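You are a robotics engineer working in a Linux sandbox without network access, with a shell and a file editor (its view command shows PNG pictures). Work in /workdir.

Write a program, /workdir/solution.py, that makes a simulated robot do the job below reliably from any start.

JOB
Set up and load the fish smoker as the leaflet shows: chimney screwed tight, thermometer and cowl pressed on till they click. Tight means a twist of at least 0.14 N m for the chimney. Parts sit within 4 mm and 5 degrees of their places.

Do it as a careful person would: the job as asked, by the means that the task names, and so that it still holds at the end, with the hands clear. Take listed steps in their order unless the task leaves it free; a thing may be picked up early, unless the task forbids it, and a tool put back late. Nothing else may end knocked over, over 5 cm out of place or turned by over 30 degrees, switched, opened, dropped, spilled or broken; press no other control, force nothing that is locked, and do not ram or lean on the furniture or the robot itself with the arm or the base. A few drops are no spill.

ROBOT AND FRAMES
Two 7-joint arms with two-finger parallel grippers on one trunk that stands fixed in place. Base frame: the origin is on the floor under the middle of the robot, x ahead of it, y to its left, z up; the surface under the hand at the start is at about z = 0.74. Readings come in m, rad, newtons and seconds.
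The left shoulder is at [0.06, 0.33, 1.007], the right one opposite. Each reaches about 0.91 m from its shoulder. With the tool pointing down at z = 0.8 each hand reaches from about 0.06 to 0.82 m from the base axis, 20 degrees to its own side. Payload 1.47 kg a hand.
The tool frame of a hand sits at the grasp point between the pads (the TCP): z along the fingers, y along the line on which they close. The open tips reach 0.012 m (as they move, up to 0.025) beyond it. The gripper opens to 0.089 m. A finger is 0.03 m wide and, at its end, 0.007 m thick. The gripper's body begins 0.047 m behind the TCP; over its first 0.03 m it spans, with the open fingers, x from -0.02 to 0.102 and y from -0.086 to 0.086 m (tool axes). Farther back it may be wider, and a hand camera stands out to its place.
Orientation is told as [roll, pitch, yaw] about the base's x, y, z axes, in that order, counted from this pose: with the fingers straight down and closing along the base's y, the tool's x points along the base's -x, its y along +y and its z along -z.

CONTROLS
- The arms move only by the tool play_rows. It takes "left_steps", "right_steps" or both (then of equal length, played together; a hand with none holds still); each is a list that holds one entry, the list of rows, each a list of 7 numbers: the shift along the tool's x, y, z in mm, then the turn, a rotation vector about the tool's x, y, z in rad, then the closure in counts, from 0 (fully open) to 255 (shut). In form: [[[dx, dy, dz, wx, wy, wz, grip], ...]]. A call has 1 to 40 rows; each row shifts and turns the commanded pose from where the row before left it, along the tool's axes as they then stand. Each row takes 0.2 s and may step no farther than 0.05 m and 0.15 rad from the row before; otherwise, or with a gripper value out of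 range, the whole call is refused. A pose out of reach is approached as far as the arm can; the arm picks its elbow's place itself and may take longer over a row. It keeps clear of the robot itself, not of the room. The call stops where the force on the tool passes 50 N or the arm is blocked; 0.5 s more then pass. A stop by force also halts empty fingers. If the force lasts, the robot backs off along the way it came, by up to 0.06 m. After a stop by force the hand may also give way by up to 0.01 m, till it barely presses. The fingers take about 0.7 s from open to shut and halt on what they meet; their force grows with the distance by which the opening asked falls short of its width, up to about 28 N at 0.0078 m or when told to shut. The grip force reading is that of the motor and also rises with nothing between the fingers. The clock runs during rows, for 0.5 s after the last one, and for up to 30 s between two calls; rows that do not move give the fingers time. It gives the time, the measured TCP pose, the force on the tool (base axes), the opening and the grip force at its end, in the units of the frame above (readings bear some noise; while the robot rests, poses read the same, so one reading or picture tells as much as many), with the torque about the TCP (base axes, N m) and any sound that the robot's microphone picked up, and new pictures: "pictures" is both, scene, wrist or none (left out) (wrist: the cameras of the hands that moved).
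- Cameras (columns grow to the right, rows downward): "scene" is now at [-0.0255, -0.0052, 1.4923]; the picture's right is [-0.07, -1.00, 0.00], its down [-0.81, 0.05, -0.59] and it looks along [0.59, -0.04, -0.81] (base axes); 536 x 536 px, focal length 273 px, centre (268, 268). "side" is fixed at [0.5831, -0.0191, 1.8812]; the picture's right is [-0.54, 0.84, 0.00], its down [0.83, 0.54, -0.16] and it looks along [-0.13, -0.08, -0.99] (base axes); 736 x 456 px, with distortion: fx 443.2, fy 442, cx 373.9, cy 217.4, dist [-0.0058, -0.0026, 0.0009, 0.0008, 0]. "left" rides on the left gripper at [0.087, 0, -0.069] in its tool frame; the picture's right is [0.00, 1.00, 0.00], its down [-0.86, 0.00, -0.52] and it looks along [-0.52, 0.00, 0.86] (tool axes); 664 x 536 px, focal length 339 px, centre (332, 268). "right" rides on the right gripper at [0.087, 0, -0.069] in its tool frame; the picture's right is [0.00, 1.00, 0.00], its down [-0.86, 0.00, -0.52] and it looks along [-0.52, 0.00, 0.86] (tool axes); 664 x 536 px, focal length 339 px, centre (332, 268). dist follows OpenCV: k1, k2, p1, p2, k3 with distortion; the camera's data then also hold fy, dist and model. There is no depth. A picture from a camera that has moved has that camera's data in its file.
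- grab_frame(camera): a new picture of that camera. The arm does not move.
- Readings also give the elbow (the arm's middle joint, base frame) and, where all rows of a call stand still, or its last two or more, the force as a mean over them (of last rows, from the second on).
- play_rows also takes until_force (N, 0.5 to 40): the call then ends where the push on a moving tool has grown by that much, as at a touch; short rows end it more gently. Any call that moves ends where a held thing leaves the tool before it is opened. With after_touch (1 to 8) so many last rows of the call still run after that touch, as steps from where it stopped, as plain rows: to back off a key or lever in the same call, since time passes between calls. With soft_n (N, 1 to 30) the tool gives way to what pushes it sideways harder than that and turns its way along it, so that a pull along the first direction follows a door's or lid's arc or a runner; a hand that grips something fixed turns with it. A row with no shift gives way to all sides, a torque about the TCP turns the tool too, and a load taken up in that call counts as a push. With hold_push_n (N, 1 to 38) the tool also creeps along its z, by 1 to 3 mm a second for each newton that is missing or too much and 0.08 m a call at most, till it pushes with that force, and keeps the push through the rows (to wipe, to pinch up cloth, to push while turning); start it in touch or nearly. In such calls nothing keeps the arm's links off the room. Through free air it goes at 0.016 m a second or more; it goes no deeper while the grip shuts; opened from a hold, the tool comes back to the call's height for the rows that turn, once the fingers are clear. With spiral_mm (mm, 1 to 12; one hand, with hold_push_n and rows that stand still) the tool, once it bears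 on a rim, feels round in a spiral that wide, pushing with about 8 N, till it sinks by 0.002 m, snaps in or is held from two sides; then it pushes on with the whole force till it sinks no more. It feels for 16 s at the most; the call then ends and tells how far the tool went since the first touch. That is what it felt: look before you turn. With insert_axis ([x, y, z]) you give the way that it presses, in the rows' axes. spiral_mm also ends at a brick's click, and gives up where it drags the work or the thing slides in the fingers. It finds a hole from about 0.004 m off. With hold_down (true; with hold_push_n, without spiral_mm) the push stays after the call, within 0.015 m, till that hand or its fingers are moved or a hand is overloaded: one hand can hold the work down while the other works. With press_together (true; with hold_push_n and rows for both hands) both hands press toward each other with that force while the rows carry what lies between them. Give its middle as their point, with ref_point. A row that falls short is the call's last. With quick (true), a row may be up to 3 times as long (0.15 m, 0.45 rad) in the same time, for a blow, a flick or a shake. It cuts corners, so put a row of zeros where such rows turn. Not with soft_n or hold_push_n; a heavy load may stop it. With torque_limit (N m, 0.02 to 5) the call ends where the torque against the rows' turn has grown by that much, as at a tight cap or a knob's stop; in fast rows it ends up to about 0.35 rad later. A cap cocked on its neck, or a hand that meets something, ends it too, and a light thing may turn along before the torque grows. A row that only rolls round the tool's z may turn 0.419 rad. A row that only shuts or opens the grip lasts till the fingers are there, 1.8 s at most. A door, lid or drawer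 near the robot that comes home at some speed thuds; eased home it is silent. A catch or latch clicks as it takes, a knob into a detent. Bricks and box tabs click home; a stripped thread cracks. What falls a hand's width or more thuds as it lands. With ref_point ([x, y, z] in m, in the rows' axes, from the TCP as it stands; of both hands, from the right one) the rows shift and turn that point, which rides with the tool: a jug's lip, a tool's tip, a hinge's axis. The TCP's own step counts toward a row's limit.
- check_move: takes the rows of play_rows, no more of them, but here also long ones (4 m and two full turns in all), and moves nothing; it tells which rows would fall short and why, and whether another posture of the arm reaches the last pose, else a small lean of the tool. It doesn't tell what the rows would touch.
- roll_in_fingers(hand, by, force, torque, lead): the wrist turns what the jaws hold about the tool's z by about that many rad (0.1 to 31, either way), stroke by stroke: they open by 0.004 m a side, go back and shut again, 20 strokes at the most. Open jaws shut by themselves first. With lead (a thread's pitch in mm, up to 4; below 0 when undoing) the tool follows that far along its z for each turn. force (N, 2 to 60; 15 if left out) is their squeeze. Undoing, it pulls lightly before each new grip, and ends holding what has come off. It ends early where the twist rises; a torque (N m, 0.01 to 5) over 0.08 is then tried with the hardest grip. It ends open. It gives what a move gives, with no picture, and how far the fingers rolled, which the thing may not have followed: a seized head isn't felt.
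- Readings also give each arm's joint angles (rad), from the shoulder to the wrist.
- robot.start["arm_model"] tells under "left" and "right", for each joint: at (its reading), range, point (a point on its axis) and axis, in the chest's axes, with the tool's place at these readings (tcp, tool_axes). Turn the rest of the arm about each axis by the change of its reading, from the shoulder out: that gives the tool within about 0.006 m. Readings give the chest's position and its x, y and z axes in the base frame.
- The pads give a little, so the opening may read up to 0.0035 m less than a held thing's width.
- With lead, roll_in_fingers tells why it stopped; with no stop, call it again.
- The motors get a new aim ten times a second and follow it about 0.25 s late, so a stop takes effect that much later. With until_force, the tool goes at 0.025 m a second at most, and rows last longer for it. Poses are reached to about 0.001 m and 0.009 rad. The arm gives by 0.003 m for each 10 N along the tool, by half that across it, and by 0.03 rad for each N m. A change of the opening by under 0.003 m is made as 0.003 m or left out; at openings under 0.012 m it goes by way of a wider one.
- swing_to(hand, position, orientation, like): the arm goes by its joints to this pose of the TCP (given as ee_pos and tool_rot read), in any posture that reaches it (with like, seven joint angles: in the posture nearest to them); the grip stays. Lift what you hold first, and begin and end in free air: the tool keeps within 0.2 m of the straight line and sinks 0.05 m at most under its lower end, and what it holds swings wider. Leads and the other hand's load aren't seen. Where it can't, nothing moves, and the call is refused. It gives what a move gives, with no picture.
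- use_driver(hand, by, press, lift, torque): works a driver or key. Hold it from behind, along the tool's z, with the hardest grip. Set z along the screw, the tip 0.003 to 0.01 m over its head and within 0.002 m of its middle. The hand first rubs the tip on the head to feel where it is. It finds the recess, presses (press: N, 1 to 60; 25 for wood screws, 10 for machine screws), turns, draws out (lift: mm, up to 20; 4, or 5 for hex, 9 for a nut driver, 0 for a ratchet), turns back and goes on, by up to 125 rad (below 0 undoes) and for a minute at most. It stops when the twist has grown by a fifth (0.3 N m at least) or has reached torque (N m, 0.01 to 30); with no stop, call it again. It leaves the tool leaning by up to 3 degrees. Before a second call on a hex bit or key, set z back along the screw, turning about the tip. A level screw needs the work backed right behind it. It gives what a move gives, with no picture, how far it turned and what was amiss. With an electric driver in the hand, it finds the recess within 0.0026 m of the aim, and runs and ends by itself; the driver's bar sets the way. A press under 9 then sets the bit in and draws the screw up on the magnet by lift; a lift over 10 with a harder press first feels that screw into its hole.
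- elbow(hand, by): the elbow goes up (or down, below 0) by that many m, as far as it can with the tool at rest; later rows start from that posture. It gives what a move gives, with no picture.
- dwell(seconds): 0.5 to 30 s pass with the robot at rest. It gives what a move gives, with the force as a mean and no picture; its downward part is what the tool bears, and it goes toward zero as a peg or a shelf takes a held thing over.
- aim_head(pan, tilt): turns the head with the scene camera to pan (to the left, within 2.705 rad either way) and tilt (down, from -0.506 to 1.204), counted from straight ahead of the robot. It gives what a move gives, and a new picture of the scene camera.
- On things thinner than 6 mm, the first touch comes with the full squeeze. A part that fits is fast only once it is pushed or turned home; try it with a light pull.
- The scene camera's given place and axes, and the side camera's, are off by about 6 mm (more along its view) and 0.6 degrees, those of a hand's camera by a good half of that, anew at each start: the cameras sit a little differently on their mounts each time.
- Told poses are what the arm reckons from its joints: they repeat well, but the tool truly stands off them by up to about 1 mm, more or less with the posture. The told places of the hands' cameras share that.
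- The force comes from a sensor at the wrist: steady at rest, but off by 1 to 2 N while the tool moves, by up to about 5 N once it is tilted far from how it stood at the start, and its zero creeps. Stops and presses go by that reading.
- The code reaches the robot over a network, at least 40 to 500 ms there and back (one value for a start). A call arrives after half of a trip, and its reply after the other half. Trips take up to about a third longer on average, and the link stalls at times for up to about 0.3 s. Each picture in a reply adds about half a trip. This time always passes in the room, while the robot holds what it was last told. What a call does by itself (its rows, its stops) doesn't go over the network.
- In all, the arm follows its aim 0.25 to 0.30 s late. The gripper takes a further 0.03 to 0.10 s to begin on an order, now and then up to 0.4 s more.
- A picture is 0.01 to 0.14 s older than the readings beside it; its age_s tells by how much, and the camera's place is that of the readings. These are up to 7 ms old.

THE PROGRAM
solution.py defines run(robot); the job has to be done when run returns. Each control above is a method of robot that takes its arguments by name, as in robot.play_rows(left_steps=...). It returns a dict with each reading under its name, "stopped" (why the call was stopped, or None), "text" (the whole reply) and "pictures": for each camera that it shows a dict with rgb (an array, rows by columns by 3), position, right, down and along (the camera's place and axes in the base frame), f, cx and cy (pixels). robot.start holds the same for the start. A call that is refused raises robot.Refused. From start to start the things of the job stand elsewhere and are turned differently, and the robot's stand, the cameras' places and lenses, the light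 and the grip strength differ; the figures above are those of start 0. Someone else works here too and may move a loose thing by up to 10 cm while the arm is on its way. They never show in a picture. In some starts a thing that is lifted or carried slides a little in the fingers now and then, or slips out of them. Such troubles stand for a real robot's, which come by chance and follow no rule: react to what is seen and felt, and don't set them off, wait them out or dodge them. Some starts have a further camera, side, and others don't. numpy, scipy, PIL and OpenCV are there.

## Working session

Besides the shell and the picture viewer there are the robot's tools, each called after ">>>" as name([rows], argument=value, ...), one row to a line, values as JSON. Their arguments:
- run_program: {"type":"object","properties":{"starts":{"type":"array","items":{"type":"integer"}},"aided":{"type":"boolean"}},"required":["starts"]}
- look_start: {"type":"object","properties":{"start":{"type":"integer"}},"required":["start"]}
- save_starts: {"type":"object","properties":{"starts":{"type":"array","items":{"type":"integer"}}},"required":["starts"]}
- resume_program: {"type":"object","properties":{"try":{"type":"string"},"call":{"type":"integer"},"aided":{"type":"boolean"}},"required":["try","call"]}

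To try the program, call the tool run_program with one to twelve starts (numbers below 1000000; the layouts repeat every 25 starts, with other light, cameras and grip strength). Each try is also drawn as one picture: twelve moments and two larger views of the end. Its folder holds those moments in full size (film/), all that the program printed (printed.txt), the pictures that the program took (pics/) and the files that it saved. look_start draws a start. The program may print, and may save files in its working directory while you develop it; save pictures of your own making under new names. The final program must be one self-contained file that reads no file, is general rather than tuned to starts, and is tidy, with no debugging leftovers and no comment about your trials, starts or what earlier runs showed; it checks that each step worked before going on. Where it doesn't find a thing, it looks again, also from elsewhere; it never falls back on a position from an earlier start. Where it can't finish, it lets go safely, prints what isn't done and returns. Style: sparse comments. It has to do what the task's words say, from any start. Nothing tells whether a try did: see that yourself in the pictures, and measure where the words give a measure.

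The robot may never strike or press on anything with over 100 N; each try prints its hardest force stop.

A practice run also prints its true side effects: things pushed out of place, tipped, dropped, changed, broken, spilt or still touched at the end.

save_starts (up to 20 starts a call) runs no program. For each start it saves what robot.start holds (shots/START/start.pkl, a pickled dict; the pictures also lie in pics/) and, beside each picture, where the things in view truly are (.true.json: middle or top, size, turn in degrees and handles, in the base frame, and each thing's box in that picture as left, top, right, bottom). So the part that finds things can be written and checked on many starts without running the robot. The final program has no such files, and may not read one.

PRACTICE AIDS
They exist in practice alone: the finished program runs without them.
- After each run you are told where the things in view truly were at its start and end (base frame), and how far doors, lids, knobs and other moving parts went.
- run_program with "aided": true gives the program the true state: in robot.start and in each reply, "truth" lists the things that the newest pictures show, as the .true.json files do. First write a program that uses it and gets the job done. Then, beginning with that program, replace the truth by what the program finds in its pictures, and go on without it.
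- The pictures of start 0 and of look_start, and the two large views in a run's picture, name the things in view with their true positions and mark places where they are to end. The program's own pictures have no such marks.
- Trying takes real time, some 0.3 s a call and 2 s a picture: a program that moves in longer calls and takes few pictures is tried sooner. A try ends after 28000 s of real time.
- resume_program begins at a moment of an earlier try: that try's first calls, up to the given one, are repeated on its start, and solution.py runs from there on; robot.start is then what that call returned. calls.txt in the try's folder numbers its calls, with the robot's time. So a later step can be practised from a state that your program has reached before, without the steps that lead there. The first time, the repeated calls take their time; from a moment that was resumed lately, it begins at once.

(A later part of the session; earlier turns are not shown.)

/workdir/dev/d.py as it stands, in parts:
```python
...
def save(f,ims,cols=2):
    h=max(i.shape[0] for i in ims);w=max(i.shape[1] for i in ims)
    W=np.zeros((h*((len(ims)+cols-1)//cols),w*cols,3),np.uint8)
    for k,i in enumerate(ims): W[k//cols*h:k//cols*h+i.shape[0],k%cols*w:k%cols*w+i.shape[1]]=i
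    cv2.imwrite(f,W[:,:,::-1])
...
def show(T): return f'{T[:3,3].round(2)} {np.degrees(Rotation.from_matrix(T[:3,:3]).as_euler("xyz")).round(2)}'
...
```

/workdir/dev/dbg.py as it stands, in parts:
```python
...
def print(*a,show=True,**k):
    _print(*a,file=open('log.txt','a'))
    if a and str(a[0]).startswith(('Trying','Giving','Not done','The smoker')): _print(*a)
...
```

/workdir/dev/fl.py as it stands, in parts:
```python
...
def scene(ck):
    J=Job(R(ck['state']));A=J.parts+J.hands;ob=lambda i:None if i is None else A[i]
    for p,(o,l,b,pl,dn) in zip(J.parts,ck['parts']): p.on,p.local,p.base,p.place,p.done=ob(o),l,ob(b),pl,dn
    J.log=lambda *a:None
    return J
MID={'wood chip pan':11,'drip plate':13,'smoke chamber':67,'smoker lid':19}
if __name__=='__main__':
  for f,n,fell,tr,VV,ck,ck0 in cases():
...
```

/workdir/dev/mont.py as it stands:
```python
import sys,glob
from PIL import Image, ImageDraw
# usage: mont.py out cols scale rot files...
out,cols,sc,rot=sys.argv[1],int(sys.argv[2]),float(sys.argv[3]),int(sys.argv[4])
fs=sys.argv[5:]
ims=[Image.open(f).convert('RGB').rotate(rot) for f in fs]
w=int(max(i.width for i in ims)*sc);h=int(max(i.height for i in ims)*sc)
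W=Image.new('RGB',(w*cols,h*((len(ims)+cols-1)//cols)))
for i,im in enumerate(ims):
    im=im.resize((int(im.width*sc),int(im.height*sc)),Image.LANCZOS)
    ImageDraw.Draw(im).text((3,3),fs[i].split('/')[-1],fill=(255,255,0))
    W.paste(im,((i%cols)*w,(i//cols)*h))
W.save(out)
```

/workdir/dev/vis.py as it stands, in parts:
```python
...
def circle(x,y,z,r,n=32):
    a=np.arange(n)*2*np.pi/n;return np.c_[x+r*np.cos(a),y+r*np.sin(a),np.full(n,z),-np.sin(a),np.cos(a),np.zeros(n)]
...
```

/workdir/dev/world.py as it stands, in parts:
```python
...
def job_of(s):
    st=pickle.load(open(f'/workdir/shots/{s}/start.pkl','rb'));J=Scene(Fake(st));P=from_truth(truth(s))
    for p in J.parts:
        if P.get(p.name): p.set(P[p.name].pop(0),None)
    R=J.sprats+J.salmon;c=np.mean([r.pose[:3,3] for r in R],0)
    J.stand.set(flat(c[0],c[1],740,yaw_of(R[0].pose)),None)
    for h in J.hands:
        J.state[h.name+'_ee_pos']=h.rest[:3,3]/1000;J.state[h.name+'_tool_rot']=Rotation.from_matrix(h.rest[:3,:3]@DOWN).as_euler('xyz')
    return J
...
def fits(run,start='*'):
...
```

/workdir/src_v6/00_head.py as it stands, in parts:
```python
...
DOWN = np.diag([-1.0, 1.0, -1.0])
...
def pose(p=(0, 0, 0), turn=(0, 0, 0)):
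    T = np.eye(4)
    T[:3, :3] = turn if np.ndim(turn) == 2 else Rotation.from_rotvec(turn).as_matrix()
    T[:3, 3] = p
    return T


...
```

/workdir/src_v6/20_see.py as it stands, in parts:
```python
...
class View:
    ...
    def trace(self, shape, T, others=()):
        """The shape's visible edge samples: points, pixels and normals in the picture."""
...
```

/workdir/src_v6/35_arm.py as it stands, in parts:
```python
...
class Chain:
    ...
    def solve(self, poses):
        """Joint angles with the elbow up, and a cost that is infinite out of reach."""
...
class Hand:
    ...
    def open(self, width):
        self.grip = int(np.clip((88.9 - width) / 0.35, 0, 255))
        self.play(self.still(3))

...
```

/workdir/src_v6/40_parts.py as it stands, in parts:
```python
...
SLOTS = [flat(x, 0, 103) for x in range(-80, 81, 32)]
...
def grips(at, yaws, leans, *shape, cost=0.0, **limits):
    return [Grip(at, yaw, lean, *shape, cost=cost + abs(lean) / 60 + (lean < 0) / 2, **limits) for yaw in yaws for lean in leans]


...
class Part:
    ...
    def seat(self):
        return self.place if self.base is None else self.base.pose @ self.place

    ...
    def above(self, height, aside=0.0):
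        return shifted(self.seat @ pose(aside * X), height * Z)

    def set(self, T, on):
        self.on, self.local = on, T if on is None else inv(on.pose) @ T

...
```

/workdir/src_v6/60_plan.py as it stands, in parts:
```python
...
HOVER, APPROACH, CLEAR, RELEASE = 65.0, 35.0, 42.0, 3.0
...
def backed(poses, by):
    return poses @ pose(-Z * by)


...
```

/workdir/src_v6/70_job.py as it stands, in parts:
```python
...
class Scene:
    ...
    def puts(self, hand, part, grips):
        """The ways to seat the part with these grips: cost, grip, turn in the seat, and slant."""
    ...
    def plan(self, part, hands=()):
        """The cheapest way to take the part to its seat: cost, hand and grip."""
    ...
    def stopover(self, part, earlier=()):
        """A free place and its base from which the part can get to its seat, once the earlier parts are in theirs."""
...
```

```bash
cd /workdir/dev; cat > /tmp/a.py <<'E'
import sys; sys.path.insert(0,'/workdir/dev')
from world import *
F=fits(47,151)
ims=[]
for n in (37,39,41,43):
    f=F[n];v=f['views'][-1]
    print(n,show(f['T0']),show(f['T']),f['score'])
    uv=v.trace(f['shape'],f['T'])[1];uv0=v.trace(f['shape'],f['T0'])[1]
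    im=v.rgb[180:470,290:370];sc=4
    im=cv2.resize((255*(im/255.)**0.6).astype(np.uint8),None,fx=sc,fy=sc,interpolation=cv2.INTER_CUBIC)
    for P,c in ((uv,(255,0,0)),(uv0,(0,255,0))):
        for q in ((P-[290,180]+0.5)*sc-0.5): cv2.circle(im,tuple(np.round(q*8).astype(int)),8,c,-1,cv2.LINE_AA,3)
    ims.append(im)
save('/tmp/m.jpg',ims,4)
print(show(F[36]['T']), show(F[40]['T']))
E
python /tmp/a.py; grep -n "def pads" -A10 ../src/35_arm.py; grep -n "def best_fit" -A12 ../src/*.py
```

```text
37 [ 639.87 -207.92 1012.5 ] [  -0.06   -0.16 -169.75] [ 640.3  -210.45 1018.78] [   1.98   -0.16 -169.59] 0.5765899780721233
39 [ 640.6  -206.99  902.9 ] [  -0.02    0.23 -169.59] [ 640.65 -207.16  903.33] [   0.04    0.27 -169.88] 0.7026200740130036
41 [ 640.13 -207.21  904.68] [   0.73    0.19 -169.73] [ 640.26 -207.88  907.56] [  -0.71    0.18 -169.68] 0.6940531331664477
43 [ 639.88 -207.46  904.75] [   0.89    0.35 -170.08] [ 639.84 -207.24  904.54] [   0.04    0.35 -170.04] 0.6490651635580698
[691.45 206.72 837.07] [ -0.38   0.46 -93.95] [ 656.36 -204.81  784.54] [   0.21    0.08 -169.64]
76:    def pads(self):
77-        """An upright frame between the finger tips, with y along the line on which they close."""
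78-        return frame(apply(self.pose, Z * (tip_reach(self.opening) - 8)), Z, self.pose[:3, 1])
79-
80-    def call(self, control, **arguments):
81-        try:
82-            reply = getattr(self.robot, control)(**arguments)
83-        except self.robot.Refused as refusal:
84-            raise Trouble(f"{control} was refused: {refusal}") from refusal
85-        self.state.update(reply)
86-        self.state["sounds"] |= set(re.findall(r"\w+", str(reply.get("heard", ""))))
../src/65_find.py:12:def best_fit(views, shape, T, spreads, others, pivot=np.eye(4), lead=0.06):
../src/65_find.py-13-    """Fits within each spread in turn; a wider one counts only where it fits better by the lead."""
../src/65_find.py-14-    fits = [fit(views, shape, T, spread, others, pivot) for spread in spreads]
../src/65_find.py-15-    return max(fits, key=lambda found: found[1] + lead * (found is fits[0]))
../src/65_find.py-16-
../src/65_find.py-17-
../src/65_find.py-18-def find_large(atlas, part, level, twins):
../src/65_find.py-19-    """The best pose of a part on the level or below where it fell, away from its twins, and how well it fits. Ties go to
../src/65_find.py-20-    its last pose, or to the way the smoker faces. What the robot does not move itself can only have been pushed a little."""
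../src/65_find.py-21-    known = [] if part.local is None else [part.pose]
../src/65_find.py-22-    heading = known[0][:3, 0] if known else (-0.3, -1, 0)
../src/65_find.py-23-    guesses = atlas.guess_upright(part.shape, level, 4 + len(twins)) + known
../src/65_find.py-24-    if part.fell is not None:
```

View /tmp/m.jpg

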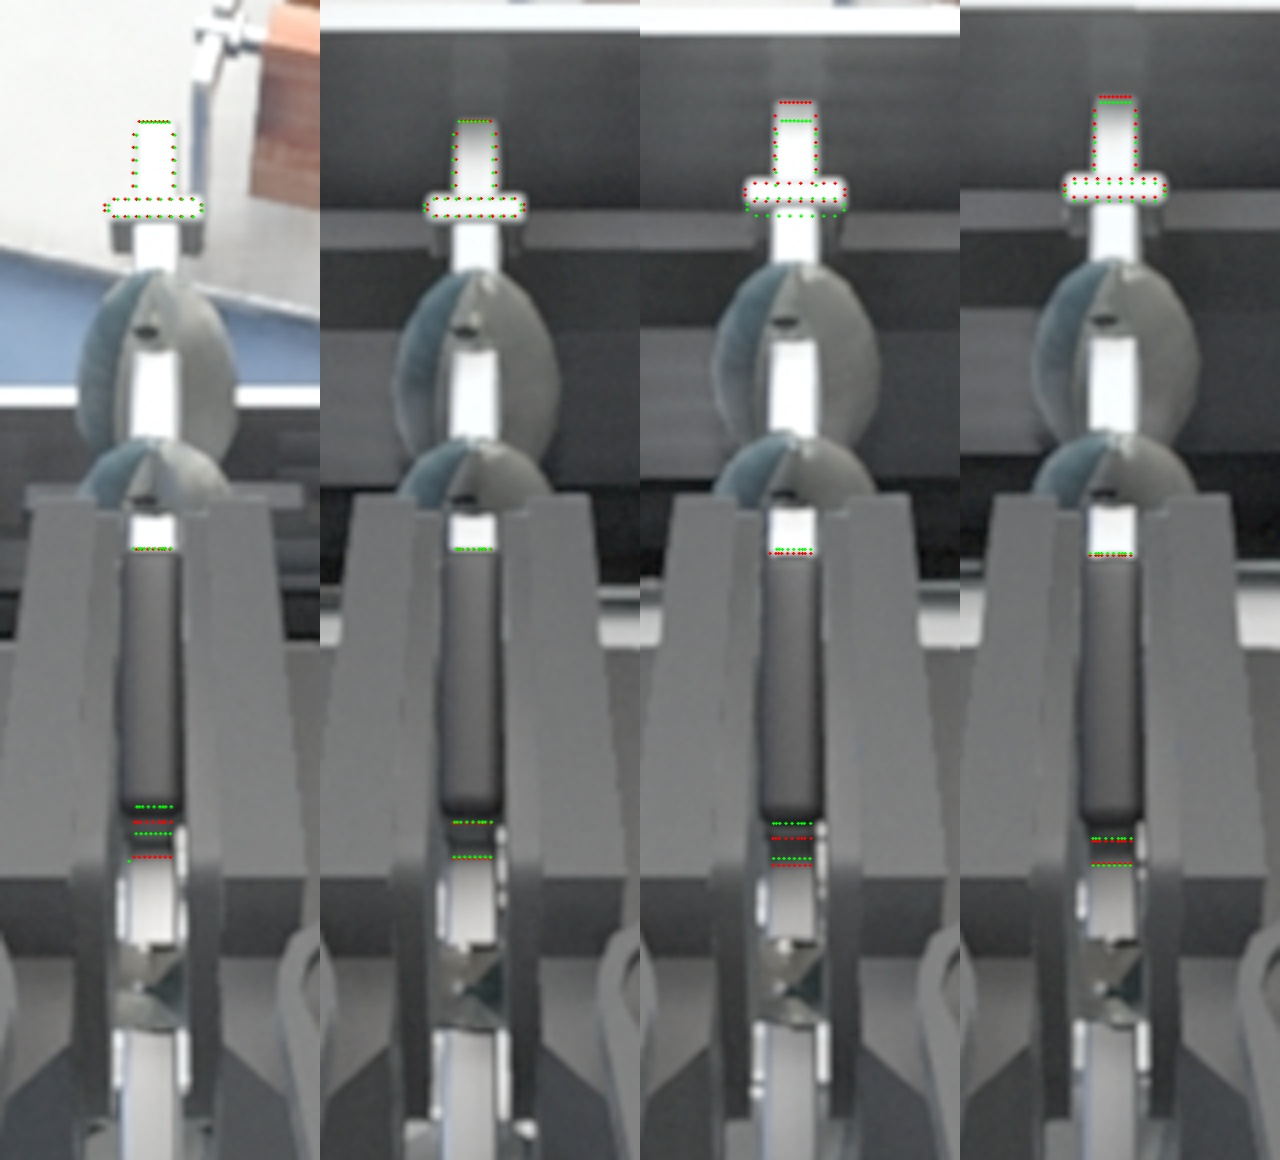

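```bash
cd /workdir; python dev/tx.py 047 151 217 230 | cut -c1-230; echo; python dev/tx.py 047 151 272 292 | cut -c1-230; echo;  python dev/tx.py 047 151 423 440 | cut -c1-230; echo;  python dev/tx.py 047 151 617 632 | cut -c1-230; cd runs/047_start151; python ../../dev/mont.py /tmp/m.jpg 2 0.9 0 f054* f055* f071* f072* f096* f097*
```

```text
217 play_ r [0.6406,-0.2182,0.9249] [-0.014,0.936,-1.391] [-0.1,0.0,-0.3] 0.006 
219 play_ r [0.6409,-0.2187,0.9207] [-0.012,0.935,-1.391] [0.3,0.0,0.3] 0.006 T
220 play_ r [0.6401,-0.2183,0.9206] [-0.012,0.935,-1.389] [0.3,-0.1,0.8] 0.0141 
221 play_ r [0.6471,-0.2511,0.945] [-0.012,0.935,-1.389] [0.5,0.0,1.1] 0.0141 
222 play_ r [0.5362,-0.2305,1.0186] [-0.012,0.936,-1.391] [0.1,0.0,1.0] 0.0141 
223 play_ r [0.4528,-0.2142,1.07] [-0.012,0.936,-1.389] [0.5,-0.1,0.8] 0.0141 
224 swing r [0.3,-0.4397,1.0801] [-0.003,-0.002,3.14] [0.1,0.1,0.2] 0.0141 
226 play_ l [0.4004,0.3597,1.1151] [0.0,0.262,-3.136] [-0.4,0.4,-0.2] 0.0888 
227 play_ l [0.4993,0.2794,1.15] [0.007,0.52,3.138] [-0.3,0.3,-0.2] 0.0888 
229 play_ l [0.4998,0.1498,1.1494] [0.0,0.522,3.138] [-0.2,0.2,-0.1] 0.0888 

273 play_ r [0.6792,0.1646,0.8683] [-0.003,0.609,3.072] [-0.3,0.1,0.8] 0.0165 
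274 play_ r [0.6788,0.165,0.8682] [-0.005,0.609,3.072] [-0.5,0.3,0.9] 0.006 
275 play_ r [0.6584,-0.0322,1.0429] [0.0,0.612,2.356] [-0.1,-0.1,-0.6] 0.006 
276 play_ r [0.6389,-0.1978,1.0437] [0.005,0.611,1.75] [-0.2,0.0,-0.5] 0.006 
278 play_ r [0.6387,-0.1987,1.0448] [0.0,0.623,1.749] [-0.5,-0.1,-0.7] 0.006 
279 play_ r [0.6392,-0.2002,1.0103] [0.001,0.63,1.747] [-0.3,-2.5,-1.5] 0.006 T
280 play_ r [0.6371,-0.1976,1.0441] [0.002,0.611,1.757] [-0.3,-0.1,-0.9] 0.006 
282 play_ r [0.6379,-0.198,1.0095] [-0.005,0.607,1.753] [-0.3,-0.5,0.8] 0.006 T
283 play_ r [0.637,-0.1978,1.0095] [-0.002,0.614,1.755] [-0.3,-0.4,0.3] 0.0141 
284 play_ r [0.6327,-0.1744,1.0438] [-0.002,0.614,1.755] [-0.1,0.0,0.0] 0.0141 
285 play_ r [0.4731,-0.261,1.0701] [-0.002,0.614,1.755] [-0.1,-0.1,-0.2] 0.0141 
286 swing r [0.2999,-0.4402,1.0804] [0.0,-0.002,-3.139] [0.2,-0.2,0.2] 0.0141 
288 play_ l [0.3999,0.3596,1.1152] [0.002,0.258,-3.138] [-0.2,0.3,0.0] 0.0888 
289 play_ l [0.4991,0.2794,1.1498] [0.002,0.527,3.14] [-0.1,0.3,-0.1] 0.0888 
291 play_ l [0.4992,0.1499,1.1498] [-0.002,0.527,3.138] [-0.2,0.3,-0.1] 0.0888 

423 play_ r [0.7039,-0.204,0.9214] [-0.007,0.433,-1.403] [0.9,0.0,0.7] 0.006 
424 play_ r [0.6825,-0.2027,1.0421] [-0.007,0.433,-2.45] [-0.4,0.4,0.1] 0.006 
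425 play_ r [0.6579,-0.2016,1.0443] [-0.002,0.437,2.66] [-0.1,0.2,-0.4] 0.006 
426 play_ r [0.6381,-0.2002,1.0459] [0.002,0.444,1.745] [-0.3,0.7,-0.7] 0.006 
428 play_ r [0.6387,-0.2014,1.046] [0.002,0.41,1.745] [-0.2,0.3,-0.5] 0.006 
429 play_ r [0.6396,-0.2011,1.0181] [-0.003,0.415,1.744] [-0.4,0.5,-0.2] 0.006 T
430 play_ r [0.6376,-0.2027,1.0458] [0.002,0.405,1.745] [-0.4,0.5,-0.7] 0.006 
432 play_ r [0.6451,-0.2051,1.0466] [0.002,0.403,2.789] [-0.1,0.3,-0.2] 0.006 
433 play_ r [0.6534,-0.2085,1.0465] [-0.002,0.409,-2.311] [0.2,0.0,-0.6] 0.006 
434 play_ r [0.6598,-0.2117,1.0461] [-0.014,0.408,-1.403] [-0.2,0.4,-0.2] 0.006 
435 play_ r [0.6603,-0.2106,1.0476] [-0.005,0.405,-1.391] [-0.3,-0.3,-0.3] 0.006 
436 play_ r [0.7041,-0.2016,0.9377] [-0.003,0.41,-1.394] [-0.1,0.0,0.4] 0.006 
437 play_ r [0.7045,-0.2012,0.9328] [-0.003,0.415,-1.391] [-0.3,0.5,1.5] 0.006 T
438 play_ r [0.7044,-0.202,0.9327] [-0.005,0.414,-1.393] [0.5,0.2,0.8] 0.0141 
439 play_ r [0.7075,-0.2186,0.9714] [-0.005,0.414,-1.393] [0.3,0.1,0.7] 0.0141 
440 play_ r [0.7075,-0.2186,0.9713] [-0.005,0.414,-1.393] [0.2,0.1,0.5] 0.0168 

617 play_ r [0.7023,-0.1963,0.9225] [0.01,0.01,1.745] [-0.2,0.1,0.7] 0.0165 
618 play_ r [0.7023,-0.1963,0.9225] [0.01,0.01,1.744] [0.0,0.2,0.7] 0.006 
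619 play_ r [0.6402,-0.2076,1.0474] [0.004,-0.002,1.746] [0.3,0.3,-0.1] 0.006 
621 play_ r [0.6391,-0.2073,1.0466] [0.004,-0.002,1.746] [0.0,0.3,-0.3] 0.006 
622 play_ r [0.6399,-0.2066,1.0187] [-0.007,-0.002,1.745] [0.1,-0.3,0.6] 0.006 T
623 play_ r [0.6378,-0.209,1.0453] [-0.003,-0.002,1.735] [0.1,-0.1,-0.3] 0.006 
625 play_ r [0.6385,-0.2094,1.0064] [-0.005,0.0,1.735] [0.1,-0.8,0.7] 0.006 T
626 play_ r [0.6379,-0.208,1.0061] [-0.004,-0.002,1.738] [-0.2,0.2,0.9] 0.0141 
627 play_ r [0.6385,-0.2085,1.0485] [-0.004,-0.002,1.738] [-0.1,0.3,0.6] 0.0141 
628 play_ r [0.4914,-0.2396,1.0703] [-0.004,-0.002,1.738] [-0.1,-0.2,0.1] 0.0141 
629 swing r [0.2997,-0.4401,1.0799] [0.0,0.003,-3.141] [-0.3,0.1,0.7] 0.0141 
631 play_ l [0.4499,0.3295,1.1701] [-0.002,0.525,-3.142] [-0.2,0.0,-0.3] 0.0888 
```

View /tmp/m.jpg

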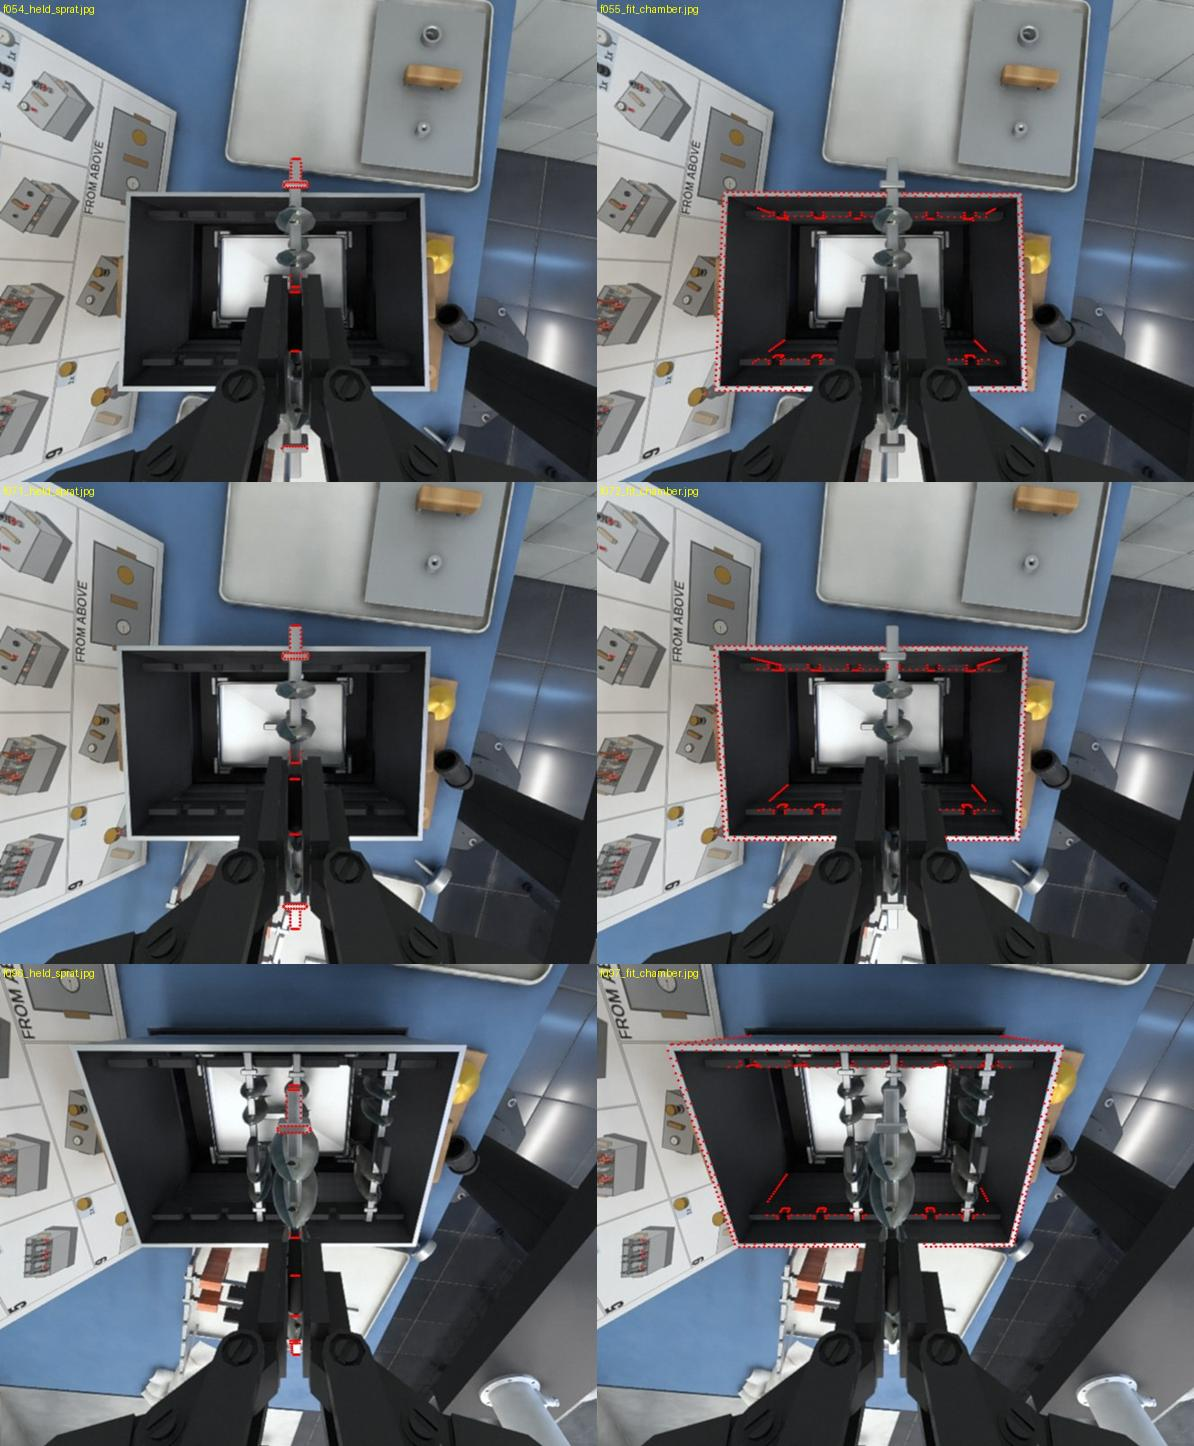

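```bash
cd /workdir/dev; cat > /tmp/a.py <<'E'
import sys; sys.path.insert(0,'/workdir/dev')
from world import *
from fl import scene
def load(k):
    J=scene(pickle.load(open(glob.glob(f'/workdir/runs/047_start151/ck_{k:03d}_*')[0],'rb')))
    for h in J.hands:
        J.state[h.name+'_ee_pos']=h.rest[:3,3]/1000;J.state[h.name+'_tool_rot']=Rotation.from_matrix(h.rest[:3,:3]@DOWN).as_euler('xyz')
    return J
if __name__=='__main__':
  for k in (260,):
    J=load(k)
    for p in J.rods: print(p.name,show(p.pose),p.seat[:3,3].round(),p.done)
    p=min(J.rods,key=lambda r:norm(r.pose[:2,3]-(639,-205)))
    for T in (p.pose,J.chamber.pose@SLOTS[3],J.chamber.pose@SLOTS[2],J.chamber.pose@SLOTS[1],J.chamber.pose@SLOTS[4]):
      p.set(T,None);print('at',show(T))
      for h in J.hands:
        picks=J.picks(h,p,p.grips);print(h.name,'picks',[(p.grips.index(g),round(c,1)) for c,g in picks])
        print('   puts',[(p.grips.index(g),round(c,1),round(t[0,0]),x) for c,g,t,x in J.puts(h,p,p.grips)])
      t=time.time();print(J.plan(p)[0],J.stopover(p) and J.stopover(p)[0][:3,3],time.time()-t)
E
python /tmp/a.py
```

```text
sprat rod [ 638.03 -205.1   893.83] [ 4.62  1.21 11.12] [ 735. -190.  888.] False
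sprat rod [686.97 165.57 838.  ] [  0.     0.   -93.92] [ 641. -207.  888.] False
sprat rod [684.17 124.66 838.  ] [  0.     0.   -93.92] [ 672. -201.  888.] False
sprat rod [681.37  83.76 838.  ] [  0.     0.   -93.92] [ 578. -218.  888.] False
salmon rod [678.57  42.85 838.  ] [  0.     0.   -93.92] [ 704. -196.  888.] False
salmon rod [675.77   1.95 838.  ] [  0.     0.   -93.92] [ 609. -213.  888.] False
at [ 638.03 -205.1   893.83] [ 4.62  1.21 11.12]
left picks [(12, np.float64(0.9)), (13, np.float64(1.3)), (11, np.float64(1.3)), (7, np.float64(3.7))]
   puts []
right picks [(0, np.float64(0.1)), (8, np.float64(0.1)), (1, np.float64(0.4)), (9, np.float64(0.4)), (10, np.float64(0.5)), (2, np.float64(0.5)), (11, np.float64(0.7)), (3, np.float64(0.7)), (14, np.float64(0.9)), (6, np.float64(0.9)), (12, np.float64(0.9)), (4, np.float64(1.0)), (7, np.float64(1.1)), (15, np.float64(1.1)), (13, np.float64(1.2)), (5, np.float64(1.5))]
   puts [(6, np.float64(4.1), 1, 90), (14, np.float64(4.1), -1, 90), (6, np.float64(4.9), 1, 45), (14, np.float64(4.9), -1, 45)]
4.9912409725818865 [ 16.   0. 103.] 7.94900107383728
at [ 640.95 -207.02  887.63] [   0.15   -0.06 -169.77]
left picks [(3, np.float64(0.9)), (4, np.float64(1.0)), (5, np.float64(1.6)), (15, np.float64(1.7)), (2, np.float64(3.0))]
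   puts []
right picks [(0, np.float64(0.1)), (8, np.float64(0.1)), (1, np.float64(0.4)), (9, np.float64(0.4)), (2, np.float64(0.5)), (10, np.float64(0.5)), (3, np.float64(0.7)), (11, np.float64(0.7)), (14, np.float64(0.9)), (6, np.float64(0.9)), (4, np.float64(1.0)), (12, np.float64(1.0)), (15, np.float64(1.1)), (7, np.float64(1.1)), (13, np.float64(1.4)), (5, np.float64(1.4))]
   puts [(6, np.float64(4.1), 1, 90), (14, np.float64(4.1), -1, 90), (6, np.float64(4.9), 1, 45), (14, np.float64(4.9), -1, 45)]
4.993841067108776 [ 16.   0. 103.] 7.260225534439087
at [ 672.44 -201.34  887.6 ] [   0.15   -0.06 -169.77]
left picks [(4, np.float64(1.1)), (5, np.float64(1.6)), (3, np.float64(1.8))]
   puts []
right picks [(0, np.float64(0.1)), (8, np.float64(0.1)), (9, np.float64(0.4)), (1, np.float64(0.4)), (10, np.float64(0.5)), (2, np.float64(0.6)), (11, np.float64(0.7)), (3, np.float64(0.8)), (6, np.float64(0.9)), (14, np.float64(0.9)), (12, np.float64(1.0)), (7, np.float64(1.1)), (15, np.float64(1.2)), (4, np.float64(1.2)), (13, np.float64(1.6)), (5, np.float64(1.9))]
   puts [(6, np.float64(4.1), 1, 90), (14, np.float64(4.1), -1, 90), (6, np.float64(4.9), 1, 45), (14, np.float64(4.9), -1, 45)]
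4.993841067108776 [ 16.   0. 103.] 8.377414464950562
at [ 703.93 -195.65  887.57] [   0.15   -0.06 -169.77]
left picks [(5, np.float64(1.9)), (4, np.float64(2.1))]
   puts []
right picks [(0, np.float64(0.5)), (8, np.float64(0.5)), (9, np.float64(0.7)), (1, np.float64(0.9)), (10, np.float64(1.0)), (6, np.float64(1.2)), (2, np.float64(1.4)), (11, np.float64(1.4)), (14, np.float64(1.4)), (7, np.float64(1.7)), (12, np.float64(2.0)), (3, np.float64(2.2)), (15, np.float64(2.2)), (13, np.float64(3.1))]
   puts [(6, np.float64(4.1), 1, 90), (14, np.float64(4.1), -1, 90), (6, np.float64(4.9), 1, 45), (14, np.float64(4.9), -1, 45)]
5.343767553900122 [ 16.   0. 103.] 8.120746374130249
at [ 609.46 -212.71  887.66] [   0.15   -0.06 -169.77]
left picks [(3, np.float64(0.8)), (2, np.float64(1.0)), (4, np.float64(1.1)), (15, np.float64(1.2)), (5, np.float64(1.7))]
   puts []
right picks [(0, np.float64(0.1)), (8, np.float64(0.1)), (9, np.float64(0.4)), (1, np.float64(0.4)), (2, np.float64(0.6)), (10, np.float64(0.6)), (11, np.float64(0.8)), (3, np.float64(0.8)), (14, np.float64(0.9)), (6, np.float64(0.9)), (4, np.float64(1.1)), (12, np.float64(1.1)), (15, np.float64(1.2)), (7, np.float64(1.2)), (5, np.float64(1.5)), (13, np.float64(1.5))]
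   puts [(6, np.float64(4.1), 1, 90), (14, np.float64(4.1), -1, 90), (6, np.float64(4.9), 1, 45), (14, np.float64(4.9), -1, 45)]
5.0130298798776645 [ 16.   0. 103.] 16.26515507698059
```

```bash
cd /workdir; cat src/35_arm.py; diff runs/047_start151/solution.py <(cat src/*.py) | head -20
```

```text
# ---------------------------------------------------------------- arms

OUT_OF_REACH = "out of reach"


class Chain:
    """Kinematics of one arm, for many poses at a time."""
    HOME = np.array([0, -0.2, 0, 2.0, 0, 1.3, 0])

    def __init__(self, model, chest):
        self.at = np.array(model["at"])
        self.limits = np.array(model["range"])
        self.axes = unit(np.array(model["axis"]) @ chest[:3, :3].T)
        self.points = apply(chest, np.array(model["point"]) * 1000)
        self.tcp = chest @ frame(np.array(model["tcp"]) * 1000, model["tool_axes"][2], model["tool_axes"][1])
        self.shoulder = self.points[0]

    def forward(self, q):
        R, t = np.tile(np.eye(3), (len(q), 1, 1)), np.zeros((len(q), 3))
        axes, points = [], []
        for a, p, d in zip(self.axes, self.points, (q - self.at).T):
            axes.append(R @ a)
            points.append(R @ p + t)
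            K = np.cross(np.eye(3), a)
            R = R @ (np.eye(3) + np.sin(d)[:, None, None] * K + (1 - np.cos(d))[:, None, None] * (K @ K))
            t = points[-1] - R @ p
        return R @ self.tcp[:3, :3], R @ self.tcp[:3, 3] + t, np.stack(axes, 1), np.stack(points, 1)

    def solve(self, poses):
        """Joint angles with the elbow up, and a cost that is infinite out of reach."""
        poses = np.array(poses).reshape(-1, 4, 4)
        q = np.tile(self.HOME, (len(poses), 1))
        out = poses[:, :3, 3] - 250 * poses[:, :3, 2] - self.shoulder
        q[:, 0] = np.arctan2(out[:, 1], out[:, 0]) * self.axes[0, 2]
        R = self.forward(q)[0]
        twist = Rotation.from_matrix(R.transpose(0, 2, 1) @ poses[:, :3, :3]).as_quat()
        q[:, 6] = wrap(2 * np.arctan2(twist[:, 2], twist[:, 3])) * np.sign(self.axes[6] @ self.tcp[:3, 2])
        free = [0, 1, 3, 4, 5, 6]
        for _ in range(30):
            R, p, axes, points = self.forward(q)
            miss = np.c_[(poses[:, :3, 3] - p) / 300, rotvec(poses[:, :3, :3] @ R.transpose(0, 2, 1))]
            J = np.concatenate([np.cross(axes, p[:, None] - points) / 300, axes], 2)[:, free]
            step = np.linalg.solve(J @ J.transpose(0, 2, 1) + 1e-3 * np.eye(6), J @ miss[..., None])[..., 0]
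            q[:, free] += step * np.minimum(1, 0.4 / (norm(step, axis=1, keepdims=True) + 1e-9))
            q[:, 3] = np.maximum(q[:, 3], 0.45)
        q[:, 6] = wrap(q[:, 6])
        room = np.minimum(q - self.limits[:, 0], self.limits[:, 1] - q).min(1)
        cost = (10 * np.maximum(1.2 - q[:, 3], 0) ** 2 + 3 * np.maximum(0.8 - room, 0)
                + 3 * np.maximum(0.55 - q[:, 5], 0) + 0.5 * np.maximum(np.abs(q[:, 4]) - 0.9, 0))
        bad = (norm(miss, axis=1) > 0.003) | (q[:, 3] < 0.56) | (room < 0.25) | (q[:, 5] < 0.08)
        return q, np.where(bad, np.inf, cost)


class Hand:
    def __init__(self, robot, state, name):
        self.robot, self.state, self.name = robot, state, name
        chest = pose(np.array(state["chest position"]) * 1000, np.array(state["chest axes"]).T)
        self.chain = Chain(state["arm_model"][name], chest)
        self.side = 1 if name == "left" else -1
        self.rest = tool((300, self.side * 440, 1080), 0)
        self.grip, self.mount = 0, None
        self.load = self.origin = self.width = None

    def read(self, what):
        return np.array(self.state[f"{self.name}_{what}"])

    @property
    def pose(self):
        return pose(self.read("ee_pos") * 1000, Rotation.from_euler("xyz", self.read("tool_rot")).as_matrix() @ DOWN)

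    @property
    def opening(self):
        return float(self.read("opening")) * 1000

    def pads(self):
        """An upright frame between the finger tips, with y along the line on which they close."""
        return frame(apply(self.pose, Z * (tip_reach(self.opening) - 8)), Z, self.pose[:3, 1])

    def call(self, control, **arguments):
        try:
            reply = getattr(self.robot, control)(**arguments)
        except self.robot.Refused as refusal:
            raise Trouble(f"{control} was refused: {refusal}") from refusal
        self.state.update(reply)
        self.state["sounds"] |= set(re.findall(r"\w+", str(reply.get("heard", ""))))
        return reply["stopped"] or OUT_OF_REACH * (OUT_OF_REACH in reply["text"])

    def rows(self, goals, step=40.0, spin=0.14):
        rows, T = [], self.pose
        for goal in goals:
            way, turn = goal[:3, 3] - T[:3, 3], rotvec(inv(T) @ goal)
            n = int(max(1, np.ceil(norm(way) / step), np.ceil(norm(turn) / spin)))
            for i in range(n):
                R = (T @ pose(turn=turn * i / n))[:3, :3]
                rows.append([*map(float, R.T @ way / n), *map(float, turn / n), self.grip])
            T = goal
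        return rows

    def still(self, n):
        return [[0, 0, 0, 0, 0, 0, self.grip] for _ in range(n)]

    def play(self, rows, **how):
        for i in range(0, len(rows), 40):
            stopped = self.call("play_rows", pictures="none", **{self.name + "_steps": [rows[i:i + 40]]}, **how)
            if stopped:
                return stopped

    def move(self, *goals, slack=6):
        """Goes through the goals; where a row falls a little short in free air, it goes on from there."""
        for _ in range(3):
            stopped = self.play(self.rows(goals) + self.still(2))
            gaps = [norm(self.pose[:3, 3] - T[:3, 3]) + 20 * norm(rotvec(inv(T) @ self.pose)) for T in goals]
            if gaps[-1] > 3 and norm(self.read("force")) > 12:
                stopped = stopped or "it has met something"
            if stopped not in (None, OUT_OF_REACH) or gaps[-1] < 3 or min(gaps) > 20:
                break
            goals = goals[min(np.argmin(gaps) + 1, len(goals) - 1):]
        if stopped not in (None, OUT_OF_REACH) or gaps[-1] > slack:
            raise Trouble(f"the {self.name} hand was held up: {stopped or OUT_OF_REACH}")

    def follow(self, path):
        """Goes along a path through free air in stretches, raising the elbow wherever it has sunk aside."""
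        for stretch in np.array_split(path, 1 + len(path) // 9):
            self.move(*stretch)
            if self.sag() > 70:
                self.call("elbow", hand=self.name, by=0.3)

    def feel(self, goal, force, step, **how):
        """Goes toward the goal till it touches something; gives the way that is left."""
        self.play(self.rows([goal], step) + self.still(1), until_force=force, **how)
        return norm(goal[:3, 3] - self.pose[:3, 3])

    def open(self, width):
        self.grip = int(np.clip((88.9 - width) / 0.35, 0, 255))
        self.play(self.still(3))

    def shut(self):
        self.grip = 255
        self.play(self.still(4))

    def holds(self):
        return self.opening > max(self.width - 3, 1.5)

    def swing(self, T):
        self.call("swing_to", hand=self.name, position=(T[:3, 3] / 1000).tolist(), like=self.chain.solve(T)[0][0].tolist(),
                  orientation=Rotation.from_matrix(T[:3, :3] @ DOWN).as_euler("xyz").tolist())

    def sag(self):
        """How far the elbow is from the place that the plans count on."""
        elbows = self.chain.forward(np.array([self.read("joint angles"), self.chain.solve(self.pose)[0][0]]))[3][:, 3]
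        return norm(elbows[0] - elbows[1])

    def twisted(self):
        return self.sag() > 110 or abs(self.read("joint angles")[6] - self.chain.solve(self.pose)[0][0, 6]) > 1.5

    def picture(self):
        return self.robot.grab_frame(camera=self.name)["pictures"][self.name], self.pose

    def view(self, picture, T):
        loads = [(self.load.shape, self.load.pose)] if self.load else []
        return View(picture, T @ self.mount, free_pixels(picture, self.mount, self.opening), loads)

    def look(self):
        return self.view(*self.picture())
1785,1864d1784
< 
< 
< # ---------------------------------------------------------------- dev
< import pickle,time,base64,traceback
< np.set_printoptions(precision=1,suppress=True,linewidth=200)
< def _delta(A,B):
<     D=inv(A)@B;return np.r_[D[:3,3],np.degrees(rotvec(D))]
< _N=[0]
< _print=print
< def print(*a,show=True,**k):
<     _print(*a,file=open('log.txt','a'))
<     if a and str(a[0]).startswith(('Trying','Giving','Not done','The smoker')): _print(*a)
< def _draw(tag,views,items):
<     ims=[]
<     for v in views:
<         im=v.rgb.copy()
<         for k,p in enumerate(items(v)):
<             for q in p: cv2.circle(im,tuple(np.round(q*8).astype(int)),6,[(255,0,0),(0,255,0)][k%2],-1,cv2.LINE_AA,3)
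<         ims.append(im)
```

```bash
cd /workdir/dev; cat > /tmp/b.py <<'E'
import sys; sys.path.insert(0,'/tmp')
from a import *
for k in (172,260,388,532,569):
    J=load(k);print(k,show(J.chamber.pose),J.state['chest position'],J.state['chest axes'])
    for p in J.sprats: print('  ',p.name,show(p.pose),p.seat[:3,3].round(),p.done,round(J.plan(p)[0],1) if not p.done else '')
    p=J.sprats[0];h=J.hands[1]
    G=p.grips[6];p.place=SLOTS[0]
    print('q3',[h.chain.solve([p.above(z,x)@G.pose])[0][0,3].round(3) for z,x in ((0,0),(15,0),(125,90),(125,45),(125,0))],h.chain.solve([backed(p.seat@G.pose,CLEAR)])[0][0,3].round(3))
E
python /tmp/b.py; grep -m3 "chest" ../runs/047_start151/texts.txt
```

```text
172 [ 655.63 -205.39  784.61] [   0.01   -0.08 -169.63] [0.0002, -0.0001, 1.007] [[1.0, 0.0, 0.0], [0.0, 1.0, 0.0], [0.0, 0.0, 1.0]]
   sprat rod [689.77 206.47 838.  ] [  0.     0.   -93.92] [ 734. -191.  888.] False inf
   sprat rod [686.97 165.57 838.  ] [  0.     0.   -93.92] [ 672. -202.  888.] False 1.5
   sprat rod [684.17 124.66 838.  ] [  0.     0.   -93.92] [ 640. -208.  888.] False 1.0
   sprat rod [681.37  83.76 838.  ] [  0.     0.   -93.92] [ 577. -220.  888.] False 1.1
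q3 [np.float64(0.827), np.float64(0.767), np.float64(1.22), np.float64(0.816), np.float64(0.45)] 0.583
260 [ 656.64 -204.46  784.61] [   0.15   -0.06 -169.77] [0.0002, -0.0001, 1.007] [[1.0, 0.0, 0.0], [0.0, 1.0, 0.0], [0.0, 0.0, 1.0]]
   sprat rod [ 638.03 -205.1   893.83] [ 4.62  1.21 11.12] [ 735. -190.  888.] False 5.0
   sprat rod [686.97 165.57 838.  ] [  0.     0.   -93.92] [ 641. -207.  888.] False 6.3
   sprat rod [684.17 124.66 838.  ] [  0.     0.   -93.92] [ 672. -201.  888.] False 1.5
   sprat rod [681.37  83.76 838.  ] [  0.     0.   -93.92] [ 578. -218.  888.] False 1.1
q3 [np.float64(0.816), np.float64(0.755), np.float64(1.215), np.float64(0.806), np.float64(0.45)] 0.56
388 [ 655.64 -205.27  784.22] [   0.02   -0.03 -170.08] [0.0002, -0.0001, 1.007] [[1.0, 0.0, 0.0], [0.0, 1.0, 0.0], [0.0, 0.0, 1.0]]
   sprat rod [ 638.03 -205.1   893.83] [ 4.62  1.21 11.12] [ 734. -191.  887.] False inf
   sprat rod [ 731.59 -191.91  893.51] [ 5.15  0.68 13.04] [ 640. -208.  887.] False inf
   sprat rod [684.17 124.66 838.  ] [  0.     0.   -93.92] [ 671. -202.  887.] False 1.6
   sprat rod [681.37  83.76 838.  ] [  0.     0.   -93.92] [ 577. -219.  887.] False 1.1
q3 [np.float64(0.84), np.float64(0.782), np.float64(1.228), np.float64(0.83), np.float64(0.45)] 0.615
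532 [ 655.11 -205.03  784.21] [  -0.13    0.01 -170.06] [0.0002, -0.0001, 1.007] [[1.0, 0.0, 0.0], [0.0, 1.0, 0.0], [0.0, 0.0, 1.0]]
   sprat rod [ 639.32 -206.56  887.93] [-0.46  0.15  9.99] [ 734. -191.  887.] False inf
   sprat rod [ 703.15 -194.51  899.26] [  -0.33   -0.09 -169.62] [ 639. -208.  887.] False 2.6
   sprat rod [ 671.67 -202.5   887.04] [  -0.24    0.01 -169.98] [ 671. -203.  887.] True 
   sprat rod [ 576.69 -218.47  887.79] [   0.87    1.13 -170.02] [ 576. -219.  887.] True 
q3 [np.float64(0.849), np.float64(0.793), np.float64(1.233), np.float64(0.84), np.float64(0.45)] 0.633
569 [ 655.11 -205.03  784.21] [  -0.13    0.01 -170.06] [0.0002, -0.0001, 1.007] [[1.0, 0.0, 0.0], [0.0, 1.0, 0.0], [0.0, 0.0, 1.0]]
   sprat rod [ 639.27 -206.54  887.69] [-0.53  0.25 10.  ] [ 734. -191.  887.] False inf
   sprat rod [ 703.15 -194.51  899.26] [  -0.33   -0.09 -169.62] [ 639. -208.  887.] False 2.5
   sprat rod [ 671.67 -202.5   887.04] [  -0.24    0.01 -169.98] [ 671. -203.  887.] True 
   sprat rod [ 576.69 -218.47  887.79] [   0.87    1.13 -170.02] [ 576. -219.  887.] True 
q3 [np.float64(0.849), np.float64(0.793), np.float64(1.233), np.float64(0.84), np.float64(0.45)] 0.633
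chest position: [0.0002, -0.0001, 1.007]
chest axes: [[1.0, 0.0, 0.0], [0.0, 1.0, 0.0], [0.0, 0.0, 1.0]]
chest position: [0.0002, -0.0001, 1.007]
```

```bash
cd /workdir/runs/047_start151; python ../../dev/mont.py /tmp/m.jpg 2 0.9 0 f064* f065* f067* f069*; cd ../..; python dev/tx.py 047 151 396 412 | cut -c1-200
```

```text
397 play_ r [0.7165,-0.2024,0.9627] [-0.091,0.237,-2.939] [0.0,0.1,0.9] 0.0297 
400 play_ r [0.7235,-0.197,0.9286] [-0.098,0.241,-2.941] [-0.1,0.1,0.6] 0.0291 
401 play_ r [0.7234,-0.1969,0.9285] [-0.098,0.241,-2.941] [-0.4,0.4,0.4] 0.0219 
402 play_ r [0.6935,-0.1984,1.0472] [0.002,0.265,-2.967] [-0.1,0.3,-0.1] 0.0219 
404 play_ r [0.6934,-0.1984,1.0483] [-0.003,0.276,-2.967] [0.1,0.2,-0.4] 0.0219 
405 play_ r [0.6957,-0.1983,0.939] [-0.005,0.281,-2.974] [0.0,0.1,-0.3] 0.0219 
407 play_ r [0.6935,-0.1976,0.9356] [0.0,0.269,-2.972] [-0.2,0.0,-0.2] 0.0219 
408 play_ r [0.6939,-0.1985,0.9226] [-0.005,0.272,-2.972] [-0.4,0.3,1.5] 0.0219 T
409 play_ r [0.6939,-0.1985,0.9225] [-0.005,0.271,-2.972] [-0.3,0.5,0.8] 0.0297 
410 play_ r [0.6828,-0.2003,0.9627] [-0.005,0.272,-2.974] [-0.3,0.4,0.2] 0.0303 
411 play_ r [0.6828,-0.2003,0.9625] [-0.005,0.271,-2.974] [-0.2,0.4,0.4] 0.0165 
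412 play_ r [0.6759,-0.2192,0.9793] [0.0,0.36,-2.182] [0.1,0.2,0.8] 0.0165 
```

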